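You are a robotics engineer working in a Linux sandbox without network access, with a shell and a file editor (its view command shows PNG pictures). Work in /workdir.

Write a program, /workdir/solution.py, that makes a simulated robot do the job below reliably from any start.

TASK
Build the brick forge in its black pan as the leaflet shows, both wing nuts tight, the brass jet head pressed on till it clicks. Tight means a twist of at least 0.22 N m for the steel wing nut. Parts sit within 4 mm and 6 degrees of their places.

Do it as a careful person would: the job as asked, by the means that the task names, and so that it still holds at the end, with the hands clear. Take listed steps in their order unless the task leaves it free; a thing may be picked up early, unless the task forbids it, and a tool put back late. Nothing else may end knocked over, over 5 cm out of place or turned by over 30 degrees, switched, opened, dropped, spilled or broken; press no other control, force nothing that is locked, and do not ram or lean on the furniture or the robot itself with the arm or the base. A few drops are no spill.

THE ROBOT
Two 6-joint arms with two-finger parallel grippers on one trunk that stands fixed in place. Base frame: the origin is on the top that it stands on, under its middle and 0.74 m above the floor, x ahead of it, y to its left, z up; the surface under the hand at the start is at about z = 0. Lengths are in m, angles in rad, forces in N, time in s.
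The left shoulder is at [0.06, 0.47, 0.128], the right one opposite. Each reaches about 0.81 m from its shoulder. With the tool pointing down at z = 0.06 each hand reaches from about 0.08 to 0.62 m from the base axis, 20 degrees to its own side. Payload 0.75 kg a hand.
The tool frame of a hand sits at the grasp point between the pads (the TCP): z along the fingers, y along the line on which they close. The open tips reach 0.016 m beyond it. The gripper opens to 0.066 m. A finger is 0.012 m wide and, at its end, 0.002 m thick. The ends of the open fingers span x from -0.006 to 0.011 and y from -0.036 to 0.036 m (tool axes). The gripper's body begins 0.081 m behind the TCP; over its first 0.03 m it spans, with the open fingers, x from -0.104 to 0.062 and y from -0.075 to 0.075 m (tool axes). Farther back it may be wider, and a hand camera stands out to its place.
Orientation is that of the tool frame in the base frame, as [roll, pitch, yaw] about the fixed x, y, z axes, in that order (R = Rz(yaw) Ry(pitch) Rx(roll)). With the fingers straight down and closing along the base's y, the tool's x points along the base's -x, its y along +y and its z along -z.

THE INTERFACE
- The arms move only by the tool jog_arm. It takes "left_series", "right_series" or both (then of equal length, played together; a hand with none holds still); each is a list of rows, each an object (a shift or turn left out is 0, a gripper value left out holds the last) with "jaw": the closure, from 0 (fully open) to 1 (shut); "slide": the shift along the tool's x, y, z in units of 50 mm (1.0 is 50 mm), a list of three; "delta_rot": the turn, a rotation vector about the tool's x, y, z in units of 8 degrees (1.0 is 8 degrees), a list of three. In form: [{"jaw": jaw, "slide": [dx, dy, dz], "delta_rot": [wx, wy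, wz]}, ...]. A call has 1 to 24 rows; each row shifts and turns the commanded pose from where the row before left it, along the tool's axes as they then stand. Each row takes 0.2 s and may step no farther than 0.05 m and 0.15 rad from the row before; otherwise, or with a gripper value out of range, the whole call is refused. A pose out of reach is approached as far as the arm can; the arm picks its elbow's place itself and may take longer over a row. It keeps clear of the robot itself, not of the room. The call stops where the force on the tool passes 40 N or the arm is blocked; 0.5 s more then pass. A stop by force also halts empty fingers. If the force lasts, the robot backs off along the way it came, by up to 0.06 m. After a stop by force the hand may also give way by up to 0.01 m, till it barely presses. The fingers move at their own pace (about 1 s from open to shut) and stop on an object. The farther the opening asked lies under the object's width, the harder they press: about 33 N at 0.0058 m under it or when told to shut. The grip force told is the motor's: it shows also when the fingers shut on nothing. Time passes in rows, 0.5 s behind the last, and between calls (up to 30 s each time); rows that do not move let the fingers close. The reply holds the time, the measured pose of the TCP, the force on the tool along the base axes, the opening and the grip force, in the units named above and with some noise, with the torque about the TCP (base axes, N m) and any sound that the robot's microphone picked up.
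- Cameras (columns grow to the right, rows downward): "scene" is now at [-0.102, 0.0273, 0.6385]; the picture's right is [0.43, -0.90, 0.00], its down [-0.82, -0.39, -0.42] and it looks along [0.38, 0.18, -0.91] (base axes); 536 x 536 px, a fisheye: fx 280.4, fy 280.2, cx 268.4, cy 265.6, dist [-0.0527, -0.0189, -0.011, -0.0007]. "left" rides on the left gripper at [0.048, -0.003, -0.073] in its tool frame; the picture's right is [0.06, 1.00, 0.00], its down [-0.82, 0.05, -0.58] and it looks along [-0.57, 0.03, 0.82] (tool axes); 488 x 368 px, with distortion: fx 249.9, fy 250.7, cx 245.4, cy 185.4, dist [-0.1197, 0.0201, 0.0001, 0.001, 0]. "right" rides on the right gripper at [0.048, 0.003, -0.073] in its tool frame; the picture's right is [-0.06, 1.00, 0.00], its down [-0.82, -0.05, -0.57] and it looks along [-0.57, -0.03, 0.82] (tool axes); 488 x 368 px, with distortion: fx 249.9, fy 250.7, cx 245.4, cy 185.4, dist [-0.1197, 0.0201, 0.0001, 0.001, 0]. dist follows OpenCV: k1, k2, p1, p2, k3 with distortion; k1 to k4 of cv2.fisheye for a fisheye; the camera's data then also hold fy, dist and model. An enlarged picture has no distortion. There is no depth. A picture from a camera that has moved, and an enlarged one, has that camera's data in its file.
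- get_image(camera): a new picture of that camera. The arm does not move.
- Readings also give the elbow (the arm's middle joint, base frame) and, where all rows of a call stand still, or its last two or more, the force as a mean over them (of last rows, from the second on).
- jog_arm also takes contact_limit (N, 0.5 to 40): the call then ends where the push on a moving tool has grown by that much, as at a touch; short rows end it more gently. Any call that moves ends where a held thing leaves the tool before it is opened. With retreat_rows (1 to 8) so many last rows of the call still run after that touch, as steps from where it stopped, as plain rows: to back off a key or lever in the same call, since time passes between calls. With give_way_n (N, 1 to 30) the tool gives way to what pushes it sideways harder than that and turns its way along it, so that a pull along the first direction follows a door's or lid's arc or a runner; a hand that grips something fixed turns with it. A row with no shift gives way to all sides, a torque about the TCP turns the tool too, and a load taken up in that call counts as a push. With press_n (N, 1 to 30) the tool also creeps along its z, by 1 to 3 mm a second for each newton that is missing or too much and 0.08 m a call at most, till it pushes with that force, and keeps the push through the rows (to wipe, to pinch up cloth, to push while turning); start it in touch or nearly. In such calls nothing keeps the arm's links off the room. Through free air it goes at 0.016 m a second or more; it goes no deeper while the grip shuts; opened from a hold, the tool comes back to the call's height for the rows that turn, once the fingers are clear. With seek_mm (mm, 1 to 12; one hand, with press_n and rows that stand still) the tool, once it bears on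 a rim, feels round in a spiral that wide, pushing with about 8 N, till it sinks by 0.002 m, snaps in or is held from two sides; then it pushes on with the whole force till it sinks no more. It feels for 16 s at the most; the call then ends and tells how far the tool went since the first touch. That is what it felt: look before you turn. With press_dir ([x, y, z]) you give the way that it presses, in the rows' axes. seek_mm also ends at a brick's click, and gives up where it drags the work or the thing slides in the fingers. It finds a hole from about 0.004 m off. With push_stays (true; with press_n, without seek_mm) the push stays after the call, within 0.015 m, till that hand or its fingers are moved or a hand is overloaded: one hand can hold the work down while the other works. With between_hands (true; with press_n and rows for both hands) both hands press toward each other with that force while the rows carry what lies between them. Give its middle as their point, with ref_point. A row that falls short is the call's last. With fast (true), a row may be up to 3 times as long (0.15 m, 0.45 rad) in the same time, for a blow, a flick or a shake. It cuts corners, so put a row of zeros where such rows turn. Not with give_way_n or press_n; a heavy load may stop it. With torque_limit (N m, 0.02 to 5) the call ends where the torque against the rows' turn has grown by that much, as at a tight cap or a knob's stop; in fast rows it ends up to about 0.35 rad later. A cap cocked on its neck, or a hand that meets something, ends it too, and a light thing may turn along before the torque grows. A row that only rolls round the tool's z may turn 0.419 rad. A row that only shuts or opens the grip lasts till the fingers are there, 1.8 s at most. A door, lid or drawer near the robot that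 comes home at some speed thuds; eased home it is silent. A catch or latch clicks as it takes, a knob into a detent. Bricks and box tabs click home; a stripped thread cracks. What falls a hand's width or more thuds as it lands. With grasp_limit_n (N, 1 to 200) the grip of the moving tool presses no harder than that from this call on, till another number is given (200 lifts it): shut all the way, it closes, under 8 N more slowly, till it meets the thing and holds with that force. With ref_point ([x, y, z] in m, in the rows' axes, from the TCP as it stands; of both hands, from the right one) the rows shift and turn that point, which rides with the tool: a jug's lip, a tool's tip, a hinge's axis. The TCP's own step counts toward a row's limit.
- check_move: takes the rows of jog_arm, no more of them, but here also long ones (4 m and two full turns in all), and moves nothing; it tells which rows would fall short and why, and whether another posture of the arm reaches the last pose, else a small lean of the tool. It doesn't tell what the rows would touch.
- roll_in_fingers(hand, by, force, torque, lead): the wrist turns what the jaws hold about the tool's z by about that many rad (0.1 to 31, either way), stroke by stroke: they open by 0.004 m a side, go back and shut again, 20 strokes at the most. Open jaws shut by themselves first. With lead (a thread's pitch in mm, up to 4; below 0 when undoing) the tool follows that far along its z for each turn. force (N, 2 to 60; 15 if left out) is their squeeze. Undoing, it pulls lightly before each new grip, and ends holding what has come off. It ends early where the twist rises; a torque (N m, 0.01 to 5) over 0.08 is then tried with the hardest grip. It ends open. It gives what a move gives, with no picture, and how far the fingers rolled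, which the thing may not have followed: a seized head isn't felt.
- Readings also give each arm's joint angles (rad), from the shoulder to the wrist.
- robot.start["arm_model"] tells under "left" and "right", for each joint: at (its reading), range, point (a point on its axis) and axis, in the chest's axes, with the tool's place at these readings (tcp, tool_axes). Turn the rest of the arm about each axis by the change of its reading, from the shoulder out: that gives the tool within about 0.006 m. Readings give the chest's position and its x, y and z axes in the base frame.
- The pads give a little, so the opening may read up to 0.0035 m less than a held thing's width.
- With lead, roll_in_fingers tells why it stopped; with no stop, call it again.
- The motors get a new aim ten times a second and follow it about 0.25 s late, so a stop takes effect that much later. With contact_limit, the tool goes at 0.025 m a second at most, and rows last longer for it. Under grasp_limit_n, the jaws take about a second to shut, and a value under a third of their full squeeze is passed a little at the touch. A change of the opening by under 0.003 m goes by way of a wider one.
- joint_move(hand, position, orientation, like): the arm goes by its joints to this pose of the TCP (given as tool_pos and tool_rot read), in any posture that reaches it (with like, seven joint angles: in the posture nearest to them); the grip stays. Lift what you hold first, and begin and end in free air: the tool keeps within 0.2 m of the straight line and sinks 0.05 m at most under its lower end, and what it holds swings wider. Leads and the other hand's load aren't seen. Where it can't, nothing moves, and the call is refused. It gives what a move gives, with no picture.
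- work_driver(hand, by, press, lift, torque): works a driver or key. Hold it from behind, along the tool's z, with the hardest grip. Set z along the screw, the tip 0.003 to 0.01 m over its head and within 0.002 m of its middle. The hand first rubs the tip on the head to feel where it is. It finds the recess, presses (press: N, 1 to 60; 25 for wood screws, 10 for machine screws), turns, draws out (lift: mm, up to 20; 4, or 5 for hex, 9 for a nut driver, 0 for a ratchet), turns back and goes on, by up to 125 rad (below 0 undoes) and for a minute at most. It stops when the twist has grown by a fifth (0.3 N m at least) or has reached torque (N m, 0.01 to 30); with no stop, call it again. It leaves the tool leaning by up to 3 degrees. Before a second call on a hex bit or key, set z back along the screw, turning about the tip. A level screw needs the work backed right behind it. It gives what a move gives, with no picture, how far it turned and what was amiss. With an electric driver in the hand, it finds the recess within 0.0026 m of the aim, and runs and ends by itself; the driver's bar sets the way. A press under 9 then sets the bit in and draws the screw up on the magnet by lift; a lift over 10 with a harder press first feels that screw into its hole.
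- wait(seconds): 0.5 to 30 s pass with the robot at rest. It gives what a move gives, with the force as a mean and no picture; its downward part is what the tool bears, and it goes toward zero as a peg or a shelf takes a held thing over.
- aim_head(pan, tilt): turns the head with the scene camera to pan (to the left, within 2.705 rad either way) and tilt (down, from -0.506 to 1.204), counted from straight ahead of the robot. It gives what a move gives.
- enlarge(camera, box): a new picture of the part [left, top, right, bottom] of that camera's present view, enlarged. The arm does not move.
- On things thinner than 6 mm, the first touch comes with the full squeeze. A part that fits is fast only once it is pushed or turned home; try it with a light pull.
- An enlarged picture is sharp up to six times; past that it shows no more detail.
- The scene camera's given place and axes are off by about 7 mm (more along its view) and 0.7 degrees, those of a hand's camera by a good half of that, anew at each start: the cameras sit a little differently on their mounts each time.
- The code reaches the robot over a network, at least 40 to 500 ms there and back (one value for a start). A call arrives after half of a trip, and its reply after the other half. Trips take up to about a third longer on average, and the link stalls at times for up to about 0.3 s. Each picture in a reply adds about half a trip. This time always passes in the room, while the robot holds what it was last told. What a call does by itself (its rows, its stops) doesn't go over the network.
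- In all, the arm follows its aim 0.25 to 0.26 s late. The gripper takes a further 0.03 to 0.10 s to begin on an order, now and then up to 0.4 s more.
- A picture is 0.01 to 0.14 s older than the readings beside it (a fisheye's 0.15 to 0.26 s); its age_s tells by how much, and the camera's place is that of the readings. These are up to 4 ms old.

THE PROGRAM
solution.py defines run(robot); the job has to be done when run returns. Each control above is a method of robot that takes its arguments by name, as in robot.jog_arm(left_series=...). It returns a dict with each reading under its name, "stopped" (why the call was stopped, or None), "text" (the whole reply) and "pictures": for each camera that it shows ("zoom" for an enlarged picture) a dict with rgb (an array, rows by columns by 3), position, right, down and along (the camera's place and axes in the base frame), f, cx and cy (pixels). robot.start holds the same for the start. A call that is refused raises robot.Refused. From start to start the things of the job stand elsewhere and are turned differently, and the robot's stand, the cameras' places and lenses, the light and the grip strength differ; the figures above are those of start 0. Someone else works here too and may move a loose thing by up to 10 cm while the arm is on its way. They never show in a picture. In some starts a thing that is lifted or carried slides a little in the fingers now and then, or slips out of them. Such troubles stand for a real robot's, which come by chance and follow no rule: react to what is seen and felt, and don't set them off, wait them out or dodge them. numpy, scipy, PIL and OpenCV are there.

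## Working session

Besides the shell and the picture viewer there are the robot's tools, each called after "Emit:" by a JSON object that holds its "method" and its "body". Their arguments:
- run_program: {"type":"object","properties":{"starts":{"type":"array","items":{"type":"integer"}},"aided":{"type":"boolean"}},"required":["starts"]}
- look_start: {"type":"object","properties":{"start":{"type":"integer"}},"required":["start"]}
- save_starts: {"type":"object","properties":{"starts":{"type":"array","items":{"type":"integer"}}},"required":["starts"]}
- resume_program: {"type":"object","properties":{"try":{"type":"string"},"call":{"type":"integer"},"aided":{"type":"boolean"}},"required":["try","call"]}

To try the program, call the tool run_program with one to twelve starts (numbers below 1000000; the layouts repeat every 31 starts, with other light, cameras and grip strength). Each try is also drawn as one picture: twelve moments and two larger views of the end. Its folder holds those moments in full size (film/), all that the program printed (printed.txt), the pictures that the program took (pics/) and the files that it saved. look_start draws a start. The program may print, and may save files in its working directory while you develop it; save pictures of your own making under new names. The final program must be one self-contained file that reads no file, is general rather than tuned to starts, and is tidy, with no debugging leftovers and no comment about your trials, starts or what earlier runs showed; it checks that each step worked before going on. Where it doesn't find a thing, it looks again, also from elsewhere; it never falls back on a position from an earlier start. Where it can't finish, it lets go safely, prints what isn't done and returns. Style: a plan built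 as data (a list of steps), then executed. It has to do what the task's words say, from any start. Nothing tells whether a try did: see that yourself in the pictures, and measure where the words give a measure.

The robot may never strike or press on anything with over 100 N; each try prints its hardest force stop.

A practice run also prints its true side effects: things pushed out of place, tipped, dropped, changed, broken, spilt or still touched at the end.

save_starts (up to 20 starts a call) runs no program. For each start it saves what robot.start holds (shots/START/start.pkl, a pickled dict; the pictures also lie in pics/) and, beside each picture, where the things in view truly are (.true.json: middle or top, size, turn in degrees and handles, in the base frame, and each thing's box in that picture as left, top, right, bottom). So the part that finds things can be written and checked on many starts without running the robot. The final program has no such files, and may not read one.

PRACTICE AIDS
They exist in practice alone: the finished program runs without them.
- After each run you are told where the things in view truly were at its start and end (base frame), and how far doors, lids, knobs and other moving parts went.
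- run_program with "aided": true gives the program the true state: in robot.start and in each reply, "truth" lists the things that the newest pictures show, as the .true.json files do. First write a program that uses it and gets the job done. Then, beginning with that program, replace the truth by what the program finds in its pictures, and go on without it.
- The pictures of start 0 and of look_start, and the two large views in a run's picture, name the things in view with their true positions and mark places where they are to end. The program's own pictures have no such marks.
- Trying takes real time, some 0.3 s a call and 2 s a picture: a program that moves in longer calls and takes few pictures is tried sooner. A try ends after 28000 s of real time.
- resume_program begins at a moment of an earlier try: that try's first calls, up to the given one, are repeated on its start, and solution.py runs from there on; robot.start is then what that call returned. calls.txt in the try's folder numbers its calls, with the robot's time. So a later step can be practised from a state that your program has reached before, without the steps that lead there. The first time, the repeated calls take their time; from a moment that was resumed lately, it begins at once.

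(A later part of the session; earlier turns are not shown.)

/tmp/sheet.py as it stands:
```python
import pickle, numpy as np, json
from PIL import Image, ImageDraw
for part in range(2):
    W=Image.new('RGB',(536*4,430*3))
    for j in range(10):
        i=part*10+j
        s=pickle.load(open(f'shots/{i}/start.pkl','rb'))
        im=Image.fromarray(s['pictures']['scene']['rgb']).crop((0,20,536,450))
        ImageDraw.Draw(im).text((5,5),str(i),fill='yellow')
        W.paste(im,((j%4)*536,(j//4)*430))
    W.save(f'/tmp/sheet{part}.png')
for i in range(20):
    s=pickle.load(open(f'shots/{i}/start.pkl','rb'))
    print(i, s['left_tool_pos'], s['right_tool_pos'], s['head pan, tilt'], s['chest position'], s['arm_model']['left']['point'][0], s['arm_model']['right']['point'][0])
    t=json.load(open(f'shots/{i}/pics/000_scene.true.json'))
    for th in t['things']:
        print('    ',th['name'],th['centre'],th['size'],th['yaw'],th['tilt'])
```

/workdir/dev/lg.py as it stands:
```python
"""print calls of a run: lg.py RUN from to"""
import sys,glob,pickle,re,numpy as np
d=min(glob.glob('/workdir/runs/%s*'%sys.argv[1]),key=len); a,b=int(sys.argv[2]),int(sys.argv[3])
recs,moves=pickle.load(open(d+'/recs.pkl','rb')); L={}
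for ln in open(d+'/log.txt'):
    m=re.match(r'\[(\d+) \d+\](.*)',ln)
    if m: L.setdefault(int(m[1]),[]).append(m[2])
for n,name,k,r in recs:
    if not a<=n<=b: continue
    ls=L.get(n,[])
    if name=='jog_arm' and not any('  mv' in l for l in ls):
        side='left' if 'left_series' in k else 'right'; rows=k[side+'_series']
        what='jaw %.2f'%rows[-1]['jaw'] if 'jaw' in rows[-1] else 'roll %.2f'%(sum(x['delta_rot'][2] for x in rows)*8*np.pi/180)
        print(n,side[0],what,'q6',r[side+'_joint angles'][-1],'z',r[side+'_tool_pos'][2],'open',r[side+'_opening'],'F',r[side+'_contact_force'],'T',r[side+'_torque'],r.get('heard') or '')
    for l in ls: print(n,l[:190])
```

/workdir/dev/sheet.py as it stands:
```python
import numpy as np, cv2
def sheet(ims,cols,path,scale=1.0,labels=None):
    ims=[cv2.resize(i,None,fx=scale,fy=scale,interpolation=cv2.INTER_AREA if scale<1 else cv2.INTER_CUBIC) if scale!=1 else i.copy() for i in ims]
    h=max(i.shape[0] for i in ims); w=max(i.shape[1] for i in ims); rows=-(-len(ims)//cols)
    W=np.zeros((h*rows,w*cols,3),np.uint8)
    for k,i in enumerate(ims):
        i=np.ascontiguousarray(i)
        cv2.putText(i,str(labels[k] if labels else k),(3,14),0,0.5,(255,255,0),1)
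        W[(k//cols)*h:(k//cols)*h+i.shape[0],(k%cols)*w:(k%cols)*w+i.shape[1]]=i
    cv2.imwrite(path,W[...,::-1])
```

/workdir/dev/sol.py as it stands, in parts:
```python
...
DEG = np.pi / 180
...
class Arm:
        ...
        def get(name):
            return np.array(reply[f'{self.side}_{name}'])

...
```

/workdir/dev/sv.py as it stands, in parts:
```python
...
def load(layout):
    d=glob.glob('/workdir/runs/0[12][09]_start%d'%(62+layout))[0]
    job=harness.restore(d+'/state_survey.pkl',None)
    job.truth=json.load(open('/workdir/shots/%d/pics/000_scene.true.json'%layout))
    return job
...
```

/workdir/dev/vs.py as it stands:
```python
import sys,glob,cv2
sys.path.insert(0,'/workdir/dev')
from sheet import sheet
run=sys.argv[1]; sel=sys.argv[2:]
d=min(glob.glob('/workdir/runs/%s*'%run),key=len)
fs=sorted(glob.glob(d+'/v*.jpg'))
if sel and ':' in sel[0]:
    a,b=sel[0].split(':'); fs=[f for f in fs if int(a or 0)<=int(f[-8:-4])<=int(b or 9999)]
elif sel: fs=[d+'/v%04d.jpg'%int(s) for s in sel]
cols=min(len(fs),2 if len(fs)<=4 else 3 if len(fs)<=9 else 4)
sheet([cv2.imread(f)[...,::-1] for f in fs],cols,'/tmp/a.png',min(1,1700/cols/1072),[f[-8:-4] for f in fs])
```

View /tmp/a.png

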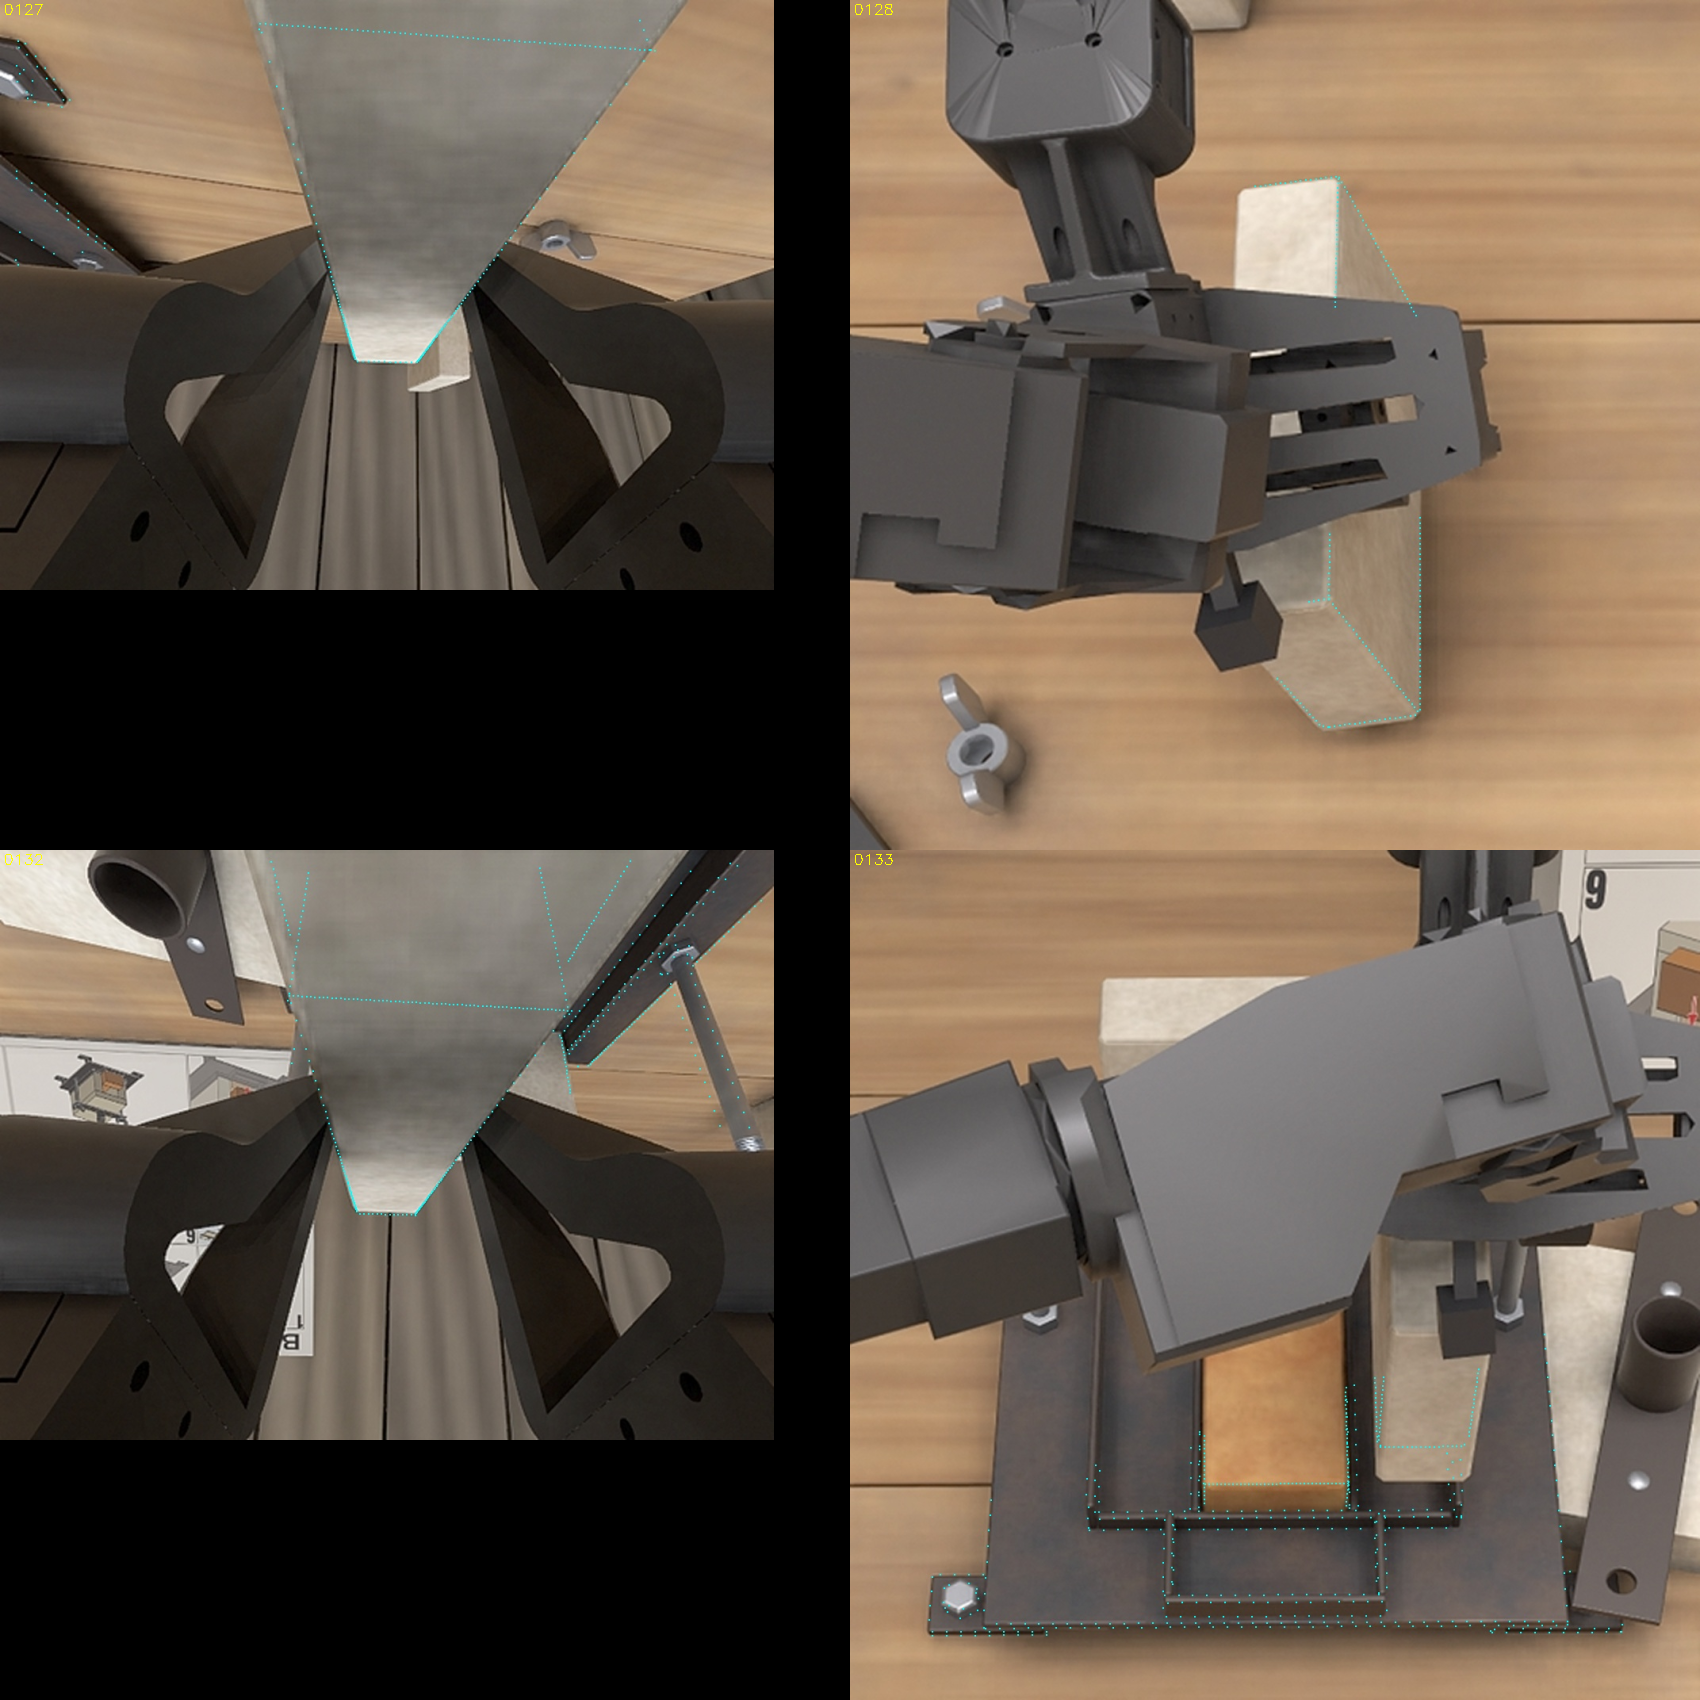

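```bash
cd /workdir/dev && export OMP_NUM_THREADS=1 OPENBLAS_NUM_THREADS=1; python3 lg.py 026_start1 444 472 | cut -c1-220; echo; python3 lg.py 026_start5 434 464| cut -c1-220
```

```text
444  look right | first nut 0.87/132   TRUE d[-10, 3, 0] tilt 0/0
445 r jaw 1.00 q6 -0.07 z 0.0184 open 0.0179 F [0.0, 0.2, 0.7] T [0.05, 0.02, -0.02] 
447    mv right 4 err [-0.1, 1.4, 1.8, 0.1, 0.0, 0.0] F [1.1, 0.9, -3.4] 
448  look right | first nut 0.85/143   TRUE d[-10, 3, 0] tilt 0/0
449  look scene  TRUE d[-10, 2, -1] tilt 0/0
450    mv right 3 err [0.1, 0.9, 0.6, -0.1, 0.0, -0.1] F [0.8, 0.4, -3.0] 
451 r roll -1.45 q6 -1.876 z 0.1918 open 0.0179 F [-2.0, -2.6, 0.5] T [-0.1, 0.09, -0.02] 
452    mv right 36 err [0.3, -0.3, -0.8, 0.2, -0.0, 0.1] F [-1.9, -3.5, -1.4] 
453    mv right 2 err [-0.4, -0.3, 3.0, 0.1, -0.0, 0.2] F [2.1, 1.7, 1.0] 
454    mv right 2 err [-1.3, 0.4, -0.4, 0.0, 0.0, 0.2] F [0.3, 1.6, -2.6] 
455    mv right 1 err [0.9, -0.5, -1.8, -0.2, 0.2, -0.0] F [5.1, 6.4, 1.0] 
456    mv right 1 err [-0.1, -0.8, -1.7, -0.1, 0.1, -0.1] F [3.5, 4.7, 1.4] 
457  look right | pan 0.88/25  | first wall 0.56/22  | roof 0.83/83  | first nut 0.80/137   TRUE d[-9, 4, 1] tilt 1/1
458  look scene | pan 0.82/259  | tile 0.40/71  | first wall 0.88/20  | second wall 0.74/63  | roof 0.71/229  | second nut 0.86/144  | first nut 0.71/60   TRUE d[-10, 3, 1] tilt 1/1
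459    mv right 1 err [-0.2, 1.0, -0.9, -0.3, 0.1, -0.1] F [0.0, -0.2, 1.6] 
460    mv right 1 err [-0.3, 0.8, 1.6, 0.0, -0.2, -0.0] F [-3.0, -4.5, -2.6] 
461    mv right 1 err [0.7, 0.3, 1.0, 0.1, -0.2, -0.1] F [-4.1, -4.6, -2.3] 
462    mv right 1 err [0.5, 0.2, -0.5, 0.0, -0.2, -0.1] F [-4.4, -4.1, -2.4] 
463    mv right 1 err [-0.7, -0.5, -0.2, -0.1, 0.2, 0.4] F [0.2, 1.1, 2.0] 
464    mv right 1 err [0.5, 1.0, 0.4, 0.3, -0.1, 0.1] F [-1.0, -1.0, 0.2] 
465    mv right 1 err [0.4, -0.2, 0.3, 0.0, 0.0, -0.2] F [-3.5, -4.1, -1.4] 
466    mv right 6 err [-0.3, 0.2, -3.6, -0.2, -0.0, -0.2] F [-1.2, -0.8, 12.2] contact
467 r roll 5.20 q6 2.608 z 0.1647 open 0.0179 F [0.4, 0.1, 3.1] T [-0.11, 0.04, 0.04] 
468    mv right 3 err [0.1, 0.1, 3.6, 0.2, -0.1, 0.0] F [-1.4, -1.5, -15.2] contact
469    mv right 5 err [0.3, 0.8, 4.5, 0.4, -0.3, 0.1] F [-1.7, -0.5, -16.0] contact
470  STOPPED stopped in row 4 (right hand): the held thing left the tool; the commanded pose is now the measured one
470    mv right 4 err [-0.5, -0.2, -0.9, -0.0, 0.1, 0.0] F [2.0, 1.5, 1.2] 
470  PRINT start the right wing nut: the right arm was stopped in row 4 (right hand): the held thing left the tool; the commanded pose is now the measured one

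435    mv right 4 err [-0.0, 1.2, 2.5, 0.7, -0.2, -0.1] F [0.8, 0.6, -3.4] 
436  look right | second nut 0.78/147   TRUE d[3, 0, 1] tilt 1/0
437  look scene | second nut 0.65/15   TRUE d[3, 0, 0] tilt 1/0
438    mv right 2 err [-0.6, -0.1, 2.3, -0.1, 0.2, -0.1] F [-0.1, 0.1, -3.7] 
439 r roll -1.66 q6 -1.276 z 0.1783 open 0.0181 F [-0.2, 0.1, -3.0] T [0.12, -0.01, 0.03] 
440    mv right 44 err [0.1, 2.0, 1.2, 0.1, -0.2, 0.3] F [-1.8, -1.3, -0.7] 
441    mv right 2 err [-0.1, -1.2, -3.6, -0.2, 0.1, -0.1] F [4.8, 4.3, 0.9] 
442    mv right 1 err [0.4, -1.0, 1.0, -0.2, 0.1, -0.2] F [5.7, 6.5, 0.4] 
443    mv right 1 err [0.8, -0.4, -0.3, 0.1, -0.1, -0.2] F [0.6, -0.3, -2.6] 
444  look right | pan 0.82/31  | first wall 0.93/22  | roof 0.86/89 [-1.3, -0.3, -0.1, 0.0, -0.3, -0.0] | second nut 0.79/137 [-0.3, 0.2, 0.2, 0.1, 1.1, -0.6]  TRUE d[4, 0, 1] tilt 0/1
445  look scene | pan 0.81/285  | tile 0.48/68  | first wall 0.86/19  | second wall 0.75/62  | roof 0.75/238  | first nut 0.85/142  | second nut 0.73/55   TRUE d[5, 0, 0] tilt 0/0
446    mv right 3 err [-0.3, -0.5, -0.9, -0.0, 0.2, 0.3] F [0.4, 1.1, 1.4] 
447    mv right 1 err [-0.3, -0.5, 1.3, 0.0, 0.1, -0.2] F [0.8, 1.3, 2.3] 
448    mv right 1 err [0.1, -0.0, 1.1, 0.2, -0.0, -0.1] F [-4.0, -4.8, -2.5] 
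449    mv right 5 err [-0.3, 0.2, -4.8, -0.5, 0.4, -0.2] F [5.3, 6.5, 3.7] contact
450 r roll 5.20 q6 2.58 z 0.1622 open 0.0181 F [-2.3, -2.5, -4.0] T [0.04, -0.23, 0.07] 
451    mv right 3 err [0.0, 0.5, 3.1, 0.1, -0.1, 0.1] F [2.2, 1.4, -16.9] contact
452    mv right 5 err [0.1, 1.6, 3.4, 0.5, -0.3, 0.1] F [-1.1, -1.9, -17.8] contact
453    mv right 4 err [0.5, 2.6, 5.8, 0.7, -0.5, 0.1] F [-1.1, -1.5, -15.4] 
454 r roll -5.20 q6 -2.611 z 0.173 open 0.0178 F [-2.0, -2.5, -5.6] T [0.09, -0.01, -0.02] 
455    mv right 2 err [2.0, 0.3, 2.8, 0.3, -0.6, -0.3] F [-7.1, -6.0, -9.3] 
456    mv right 1 err [2.0, 0.3, 2.7, 0.4, -0.7, -0.3] F [-8.0, -7.4, -10.6] 
457    mv right 1 err [2.1, 0.5, 2.7, 0.5, -0.8, -0.0] F [-8.3, -5.6, -8.7] 
458    mv right 1 err [2.0, 0.4, 2.9, 0.6, -0.8, -0.1] F [-1.0, 0.4, -7.9] 
459    mv right 2 err [2.0, 0.4, 3.0, 0.6, -0.7, -0.1] F [-3.2, -2.0, -8.4] 
460    mv right 2 err [1.9, 0.2, 2.9, 0.7, -0.5, -0.1] F [-5.6, -3.0, -7.7] 
461    mv right 2 err [-2.7, -0.7, -6.6, -1.1, 1.2, 0.2] F [-0.4, 1.4, -4.2] 
462    mv right 3 err [-2.8, -0.7, -6.6, -0.9, 1.1, 0.4] F [-0.7, -0.9, 5.8] 
462  PRINT start the right wing nut: the second nut does not sit in the hand as it did
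```

```bash
cd /workdir/dev && export OMP_NUM_THREADS=1 OPENBLAS_NUM_THREADS=1; cat > pull.py <<'E'
from dv import *
import sys
for d in sorted(glob.glob('/workdir/runs/02[2346]*')):
    try: recs,moves=pickle.load(open(d+'/recs.pkl','rb'))
    except Exception: continue
    for i,(n,name,k,r) in enumerate(recs):
        if name!='jog_arm': continue
        side='left' if 'left_series' in k else 'right'; rows=k[side+'_series']
        if sum(x.get('delta_rot',[0,0,0])[2] for x in rows)*8*DEG>4.5 and r[side+'_opening']<.022 and abs(sum(x.get('slide',[0,0,0])[2] for x in rows))<.1:
            print(d[-11:],n,side[0],' '.join('z%.1f F%.1f o%.1f|'%(x[3][side+'_tool_pos'][2]*1e3,x[3][side+'_contact_force'][2],x[3][side+'_opening']*1e3) for x in recs[i-2:i+5]),'T',r[side+'_torque'][2],'caught' if 'jaw' in str(recs[i+4][2]) else 'NO')
E
python3 pull.py
```

```text
/026_start5 450 r z167.7 F-2.5 o18.1| z163.1 F3.7 o18.1| z162.2 F-4.0 o18.1| z163.1 F-16.9 o18.1| z167.7 F-17.8 o18.1| z171.3 F-15.4 o17.8| z173.0 F-5.6 o17.8| T 0.07 NO
```

```bash
cd /workdir/dev && export OMP_NUM_THREADS=1 OPENBLAS_NUM_THREADS=1; cat > pull.py <<'E'
from dv import *
import sys
for d in sorted(glob.glob('/workdir/runs/0[23]*')):
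    try: recs,moves=pickle.load(open(d+'/recs.pkl','rb'))
    except Exception: continue
    for i,(n,name,k,r) in enumerate(recs):
        if name!='jog_arm': continue
        side='left' if 'left_series' in k else 'right'; rows=k[side+'_series']
        if sum(x.get('delta_rot',[0,0,0])[2] for x in rows)*8*DEG>4.5 and r[side+'_opening']<.022 and i+5<len(recs):
            print(d[-11:],n,side[0],' '.join('z%.1f F%.1f|'%(x[3][side+'_tool_pos'][2]*1e3,x[3][side+'_contact_force'][2]) for x in recs[i-2:i+5] if side+'_tool_pos' in x[3]),'T',r[side+'_torque'][2],'caught' if 'jaw' in str(recs[i+4][2]) else 'NO')
E
python3 pull.py
```

```text
/024_start1 309 l z176.1 F1.9| z170.3 F5.1| z168.8 F-4.1| z168.9 F-10.9| z169.2 F1.9| z169.3 F-1.1| z175.3 F0.7| T 0.03 NO
/024_start1 397 r z172.6 F-2.0| z166.2 F11.1| z165.5 F-4.4| z169.9 F-15.3| z181.4 F1.4| z181.2 F1.2| z181.1 F1.4| T 0.05 NO
/026_start1 371 l z174.6 F-1.7| z171.3 F5.0| z170.0 F-2.4| z169.9 F-8.5| z176.0 F-18.0| z176.0 F5.6| z175.8 F-0.8| T 0.01 caught
/026_start1 467 r z172.0 F-1.4| z165.4 F12.2| z164.7 F3.1| z165.1 F-15.2| z169.2 F-16.0| z180.7 F1.2| z180.6 F1.7| T 0.04 NO
026_start13 263 l z174.6 F1.3| z167.9 F13.4| z167.2 F1.7| z168.5 F-13.2| z169.1 F-17.7| z169.0 F1.6| z169.1 F-1.6| T 0.02 caught
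026_start15 306 l z173.4 F1.7| z166.4 F5.6| z165.6 F2.7| z165.7 F-7.4| z168.5 F-22.2| z168.3 F3.7| z168.4 F-0.4| T 0.04 caught
026_start15 418 r z175.2 F-3.1| z168.9 F4.8| z167.8 F4.1| z167.9 F-6.9| z168.5 F-22.4| z168.4 F2.5| z169.3 F-0.5| T 0.05 caught
/026_start5 360 l z175.3 F-0.7| z169.3 F4.3| z168.5 F1.7| z168.6 F-10.3| z168.7 F-13.4| z168.6 F1.2| z171.7 F0.4| T 0.02 caught
/026_start5 450 r z167.7 F-2.5| z163.1 F3.7| z162.2 F-4.0| z163.1 F-16.9| z167.7 F-17.8| z171.3 F-15.4| z173.0 F-5.6| T 0.07 NO
/026_start8 383 l z172.3 F0.5| z167.7 F0.9| z166.5 F-0.1| z166.6 F-11.4| z166.7 F-13.1| z166.6 F1.9| z166.8 F1.0| T 0.08 caught
/026_start8 508 r z173.1 F-3.2| z167.4 F1.2| z166.6 F-7.1| z166.7 F-7.0| z168.7 F-16.3| z168.5 F3.1| z168.9 F-1.7| T 0.02 caught
```

```bash
cd /workdir/dev && export OMP_NUM_THREADS=1 OPENBLAS_NUM_THREADS=1; python3 lg.py 026_start12 310 333 | cut -c1-250; python3 vs.py 026_start12 320 321 331 332
```

```text
310    mv right 1 err [0.6, 0.3, 3.0, 0.3, -0.4, -0.2] F [18.3, 24.6, -5.5] 
311    mv right 2 err [-0.8, -0.9, 2.1, -0.1, -0.0, 0.3] F [17.1, 23.4, -6.5] 
312    mv right 1 err [0.7, 0.7, 4.3, 0.5, -0.4, -0.1] F [18.6, 24.3, -5.4] 
313    mv right 6 err [1.0, 0.7, -3.9, -0.1, 0.3, -0.3] F [17.7, 23.4, 0.3] contact
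314    mv right 3 err [1.0, 1.1, -7.2, -0.6, 0.5, -0.2] F [8.5, 13.0, -5.1] contact
315  look right | roof 0.91/161   TRUE d[6, -4, 2] tilt 0/1
316  look scene | pan 0.80/302  | tile 0.44/68  | second wall 0.54/38  | first wall 0.58/42  | roof 0.74/186   TRUE d[6, -4, 2] tilt 0/1
317 r jaw 0.45 q6 -0.119 z 0.1939 open 0.0369 F [-0.3, 0.9, -3.7] T [0.08, -0.07, 0.02] 
319    mv right 7 err [5.1, 7.1, -30.7, -2.4, 2.0, -0.0] F [-0.1, 0.9, -3.0] 
320  look right | back wall 0.63/27 [-1.2, -0.2, 0.0, -0.0, 0.2, 0.1] | roof 0.34/138 [-5.1, -3.2, -2.4, 0.2, 0.5, -0.2]  TRUE d[5, -6, 29] tilt 0/3
321  look scene | pan 0.71/291  | tile 0.37/87  | second wall 0.40/60  | first wall 0.40/68  | roof 0.14/233   TRUE d[5, -6, 29] tilt 0/3
321  PRINT lay the roof on: the roof is not seen in its place
324 r jaw 0.32 q6 -0.119 z 0.2746 open 0.0451 F [-1.5, -1.4, -2.5] T [0.04, -0.02, 0.0] 
325    mv right 6 err [1.3, 2.9, -10.1, -0.7, 0.6, 0.2] F [0.4, 1.1, -3.0] 
326    mv right 16 err [-1.6, 1.4, 0.1, 0.0, -0.1, -0.2] F [0.3, -0.1, -2.4] 
327  PICK roof right cost 0.3 lean -20 open 0.048 at [0.393, -0.004, 0.143] -0
328 r jaw 0.27 q6 -0.009 z 0.3192 open 0.0485 F [0.7, 0.3, -0.5] T [-0.07, -0.08, 0.01] 
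329    mv right 16 err [1.8, 0.5, -0.8, 0.1, -0.1, -0.0] F [-6.4, -5.3, -4.1] 
330    mv right 1 err [-2.3, 0.2, -0.9, -0.1, -0.1, -0.0] F [6.0, 6.6, 2.7] 
331  look right | roof 0.20/115   TRUE d[5, -6, 29] tilt 0/3
332  look scene | pan 0.70/148  | tile 0.03/47  | second wall 0.43/43  | first wall 0.30/46  | roof 0.15/264   TRUE d[5, -6, 29] tilt 0/3
332  PRINT lay the roof on: the roof is not where it should be
```

View /tmp/a.png

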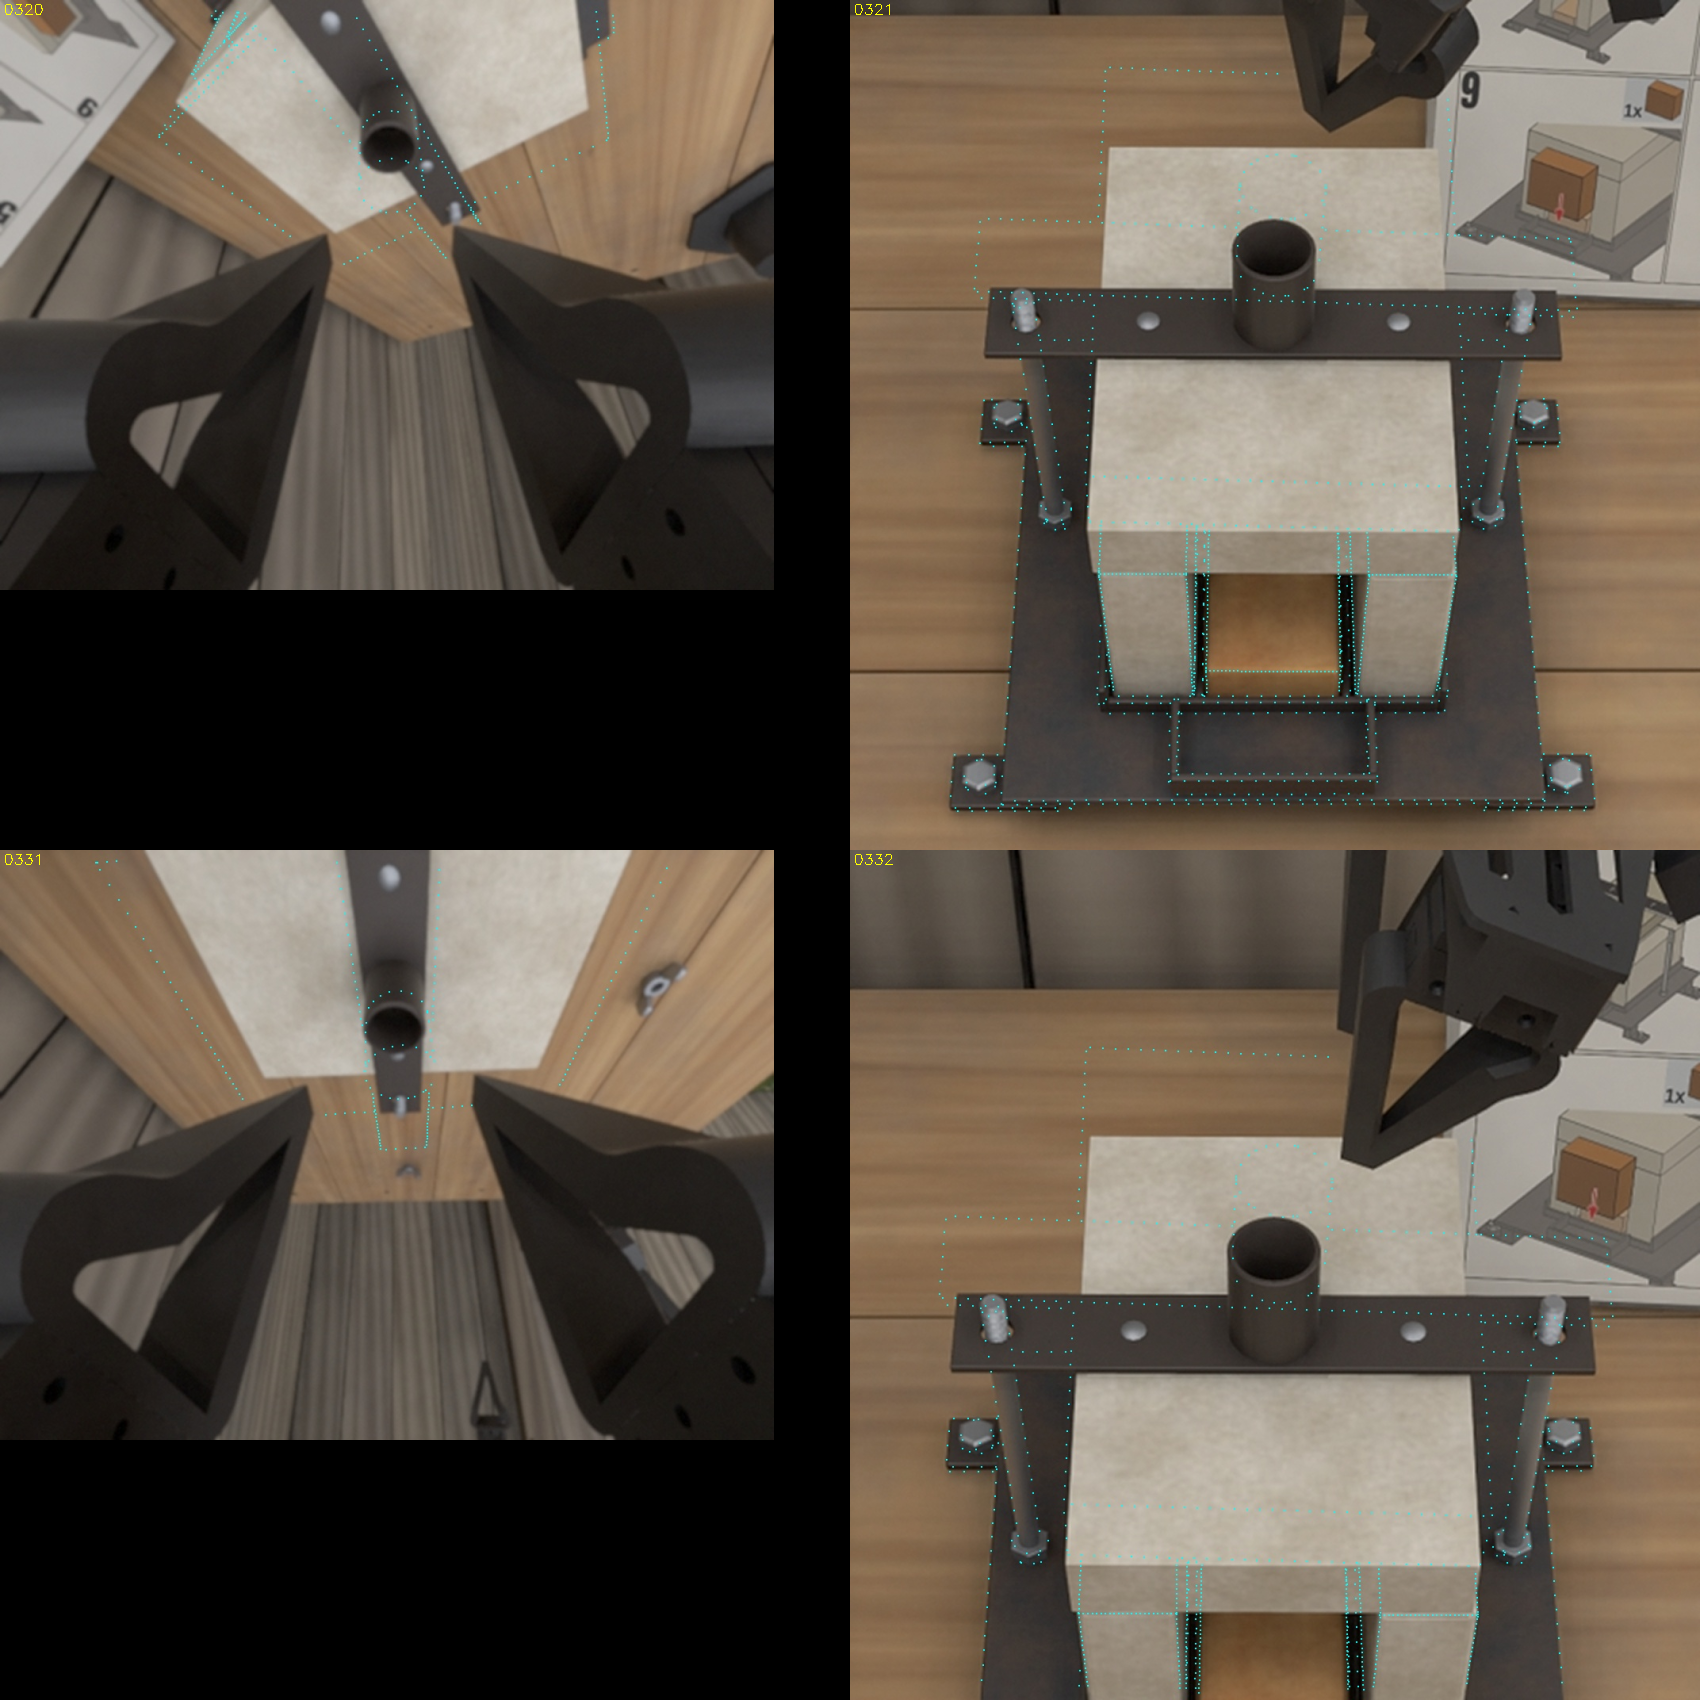

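```bash
cd /workdir/dev && export OMP_NUM_THREADS=1 OPENBLAS_NUM_THREADS=1; python3 lg.py 026_start8 836 896 | cut -c1-250; python3 vs.py 026_start8 862 863 873 874
```

```text
836 r jaw 1.00 q6 -0.476 z 0.0574 open 0.0317 F [-0.7, -0.8, -0.2] T [0.03, -0.03, 0.0] 
838    mv right 4 err [2.4, 0.3, 2.6, -0.0, -0.6, -0.0] F [1.1, 0.1, -6.8] 
839  look right | door 0.62/181 [-0.4, -0.5, 1.1, -0.3, 0.2, 0.5]  TRUE d[10, 2, 1] tilt 1/1
840  look scene | door 0.76/120   TRUE d[10, 3, 1] tilt 1/1
841    mv right 3 err [-0.7, 0.3, -0.6, 0.0, -0.2, 0.0] F [0.4, -1.4, -5.6] 
842 r roll -0.53 q6 -0.377 z 0.1285 open 0.0317 F [-3.3, -1.4, -2.7] T [0.0, 0.11, -0.03] 
843 r roll -0.43 q6 -0.335 z 0.2273 open 0.0317 F [-3.2, -6.0, -6.0] T [0.11, 0.04, 0.03] 
844    mv right 56 err [2.4, 0.8, 0.4, 0.4, -0.3, 0.0] F [-3.0, -8.3, -7.1] 
845    mv right 6 err [1.7, 1.5, -1.2, -0.3, -0.4, -0.2] F [0.5, 2.7, 0.1] 
846  look right | pan 0.83/19  | tile 0.84/14  | second wall 0.91/51  | roof 0.64/26  | door 0.66/164 [-0.0, 1.6, -0.1, 0.8, 0.1, -0.6]  TRUE d[5, 4, 1] tilt 16/16
847  look scene | pan 0.73/129  | roof 0.55/23  | second nut 0.86/149  | door 0.95/26   TRUE d[5, 3, 2] tilt 16/16
848    mv right 1 err [0.2, 0.9, 1.6, 0.1, -0.1, 0.3] F [-1.9, -3.6, -2.1] 
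849    mv right 3 err [0.5, -0.2, 1.5, 0.4, 0.3, 0.2] F [-0.7, -1.1, -0.4] 
850  look right | pan 0.90/32  | second wall 0.91/27  | roof 0.63/13  | door 0.76/163   TRUE d[5, 3, 1] tilt 18/17
851  look scene | pan 0.75/127  | roof 0.69/25  | second nut 0.86/144  | door 0.92/20   TRUE d[5, 3, 1] tilt 18/17
852    mv right 2 err [-1.3, -0.8, 1.2, 0.0, 0.3, -0.0] F [0.1, 1.9, -0.3] 
853    mv right 1 err [0.3, 0.0, 3.2, 0.3, -0.2, 0.1] F [1.2, 8.2, -2.6] 
854    mv right 2 err [-0.6, 0.0, 0.4, -0.1, -0.1, 0.1] F [2.5, 9.4, -2.4] 
855    mv right 6 err [-1.7, 0.4, -9.4, -0.3, 0.2, -0.1] F [-1.2, -5.0, 13.1] contact
856    mv right 5 err [-1.9, 0.6, -4.8, -0.3, 0.5, -0.1] F [0.3, -0.5, 5.9] contact
857  look right | pan 0.86/55  | second wall 0.90/28  | roof 0.66/6  | door 0.72/164 [1.1, -1.0, 0.1, -0.6, -1.2, 0.2]  TRUE d[6, 4, 1] tilt 18/18
858  look scene | pan 0.80/127  | roof 0.88/45  | second nut 0.87/157  | tube 0.86/36  | door 0.92/18   TRUE d[5, 3, 1] tilt 18/18
859 r jaw 0.39 q6 -0.202 z 0.0885 open 0.0395 F [-0.7, -1.2, -1.2] T [0.03, -0.04, -0.03] 
861    mv right 7 err [0.3, 0.7, -1.0, -0.1, 0.2, -0.3] F [0.5, 0.9, -2.4] 
862  look right | pan 0.89/70  | tile 0.79/25  | second wall 0.96/44  | first wall 0.91/14  | roof 0.72/49  | door 0.93/120 [-0.9, -0.5, -1.8, 0.0, 1.6, 0.6]  TRUE d[5, 3, 0] tilt 18/18
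863  look scene | pan 0.74/127  | roof 0.52/18  | second nut 0.86/142   TRUE d[5, 3, 0] tilt 18/18
863  CHECKPOINT 16
863  OFFSET door [0.7, -1.9, -2.9] [-1.1, -0.0, 0.8] {'second nut': np.float64(37.703055100997176), 'first nut': np.float64(39.66126106290912)}
863  STEP push the door upright
864 r jaw 1.00 q6 -0.215 z 0.1395 open 0.0002 F [-0.2, -0.7, -0.8] T [-0.08, 0.02, -0.03] 
865    mv right 4 err [0.4, -1.1, -4.8, -0.5, 0.3, -0.1] F [-0.4, 0.6, 1.9] 
866    mv right 2 err [-1.3, -0.2, 0.8, 0.0, 0.1, -0.1] F [0.2, -0.9, 0.5] 
867    mv right 1 err [-0.3, 1.2, 0.7, 0.5, -0.1, 0.2] F [-2.3, -7.1, -0.9] 
868    mv right 1 err [0.0, 0.1, -0.3, 0.0, -0.0, 0.2] F [-2.5, -7.8, -1.7] 
869    mv right 4 err [0.9, -0.8, -5.2, -0.5, 0.3, -0.0] F [0.0, 0.1, 12.9] contact
870    mv right 9 err [11.8, -3.9, -10.5, -0.6, -0.0, -0.8] F [-8.9, -10.6, 15.5] contact
871    mv right 7 err [0.8, 0.5, 1.2, 0.2, -0.2, 0.1] F [-0.7, 1.1, -3.5] 
872 r jaw 0.00 q6 -0.244 z 0.1491 open 0.0659 F [1.5, 3.0, 1.1] T [-0.17, -0.04, -0.02] 
873  look right | pan 0.88/68  | tile 0.78/16  | second wall 0.69/11  | first wall 0.90/18  | roof 0.75/54  | door 0.88/132 [0.8, 3.2, 0.1, -8.5, 0.4, -0.1]  TRUE d[2, 3, -2] tilt 17/8
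874  look scene | pan 0.76/123  | second nut 0.87/95  | door 0.84/43   TRUE d[2, 3, -2] tilt 17/9
874  PRINT push the door upright: the door is 7.0 mm and 9.3 degrees off its place
877 r jaw 0.00 q6 -0.244 z 0.1495 open 0.0659 F [0.5, 1.7, -0.2] T [-0.13, -0.01, -0.01] 
878    mv right 5 err [0.3, -0.2, 1.2, -0.2, -0.1, 0.2] F [-0.1, 0.3, -3.7] 
879    mv right 21 err [3.1, -0.2, 2.0, 0.0, -0.4, 0.1] F [-0.1, 0.6, -2.7] 
880    mv right 1 err [0.6, 0.1, -0.1, 0.0, -0.1, 0.0] F [-2.8, 0.7, -3.8] 
882 r jaw 1.00 q6 0.016 z 0.3184 open 0.0001 F [-0.2, 0.7, -1.7] T [-0.06, 0.1, -0.04] 
883    mv right 21 err [2.4, -1.9, 1.6, 0.0, -0.2, -0.1] F [-2.2, -6.4, -2.2] 
884    mv right 2 err [-2.9, -0.3, -3.2, -0.5, 0.1, -0.0] F [0.2, 1.8, 2.9] 
885  look right | pan 0.95/39  | tile 0.83/42  | second wall 0.90/26  | roof 0.72/63  | door 0.89/100   TRUE d[2, 3, -2] tilt 17/9
886  look scene | pan 0.75/127  | second nut 0.86/107  | door 0.87/44   TRUE d[2, 3, -2] tilt 17/10
887    mv right 4 err [-0.7, 1.2, -0.7, -0.1, -0.1, 0.1] F [0.3, 0.5, 1.8] 
888    mv right 1 err [-0.6, 0.7, 0.2, -0.0, -0.1, 0.0] F [-0.5, -4.9, -0.7] 
889    mv right 3 err [-0.2, 0.7, -6.1, -0.0, 0.3, 0.2] F [-0.9, -1.9, 14.8] contact
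890    mv right 8 err [10.9, -0.5, -10.8, -0.0, 0.4, -0.1] F [-10.4, -15.4, 16.5] contact
891    mv right 7 err [1.3, 0.7, 2.7, 0.6, 0.2, 0.0] F [0.0, 0.0, -3.1] 
892 r jaw 0.00 q6 -0.23 z 0.1468 open 0.066 F [-0.1, 2.4, -1.3] T [0.09, -0.06, 0.05] 
893  look right | pan 0.89/68  | tile 0.82/14  | second wall 0.68/38  | first wall 0.85/19  | roof 0.77/54  | door 0.87/116 [0.8, 2.2, 0.8, -9.7, 0.3, 0.0]  TRUE d[2, 3, -1] tilt 18/10
894  look scene | pan 0.76/120  | second nut 0.85/97  | door 0.92/34   TRUE d[2, 3, -1] tilt 18/10
894  PRINT push the door upright: the door is 6.7 mm and 10.1 degrees off its place
```

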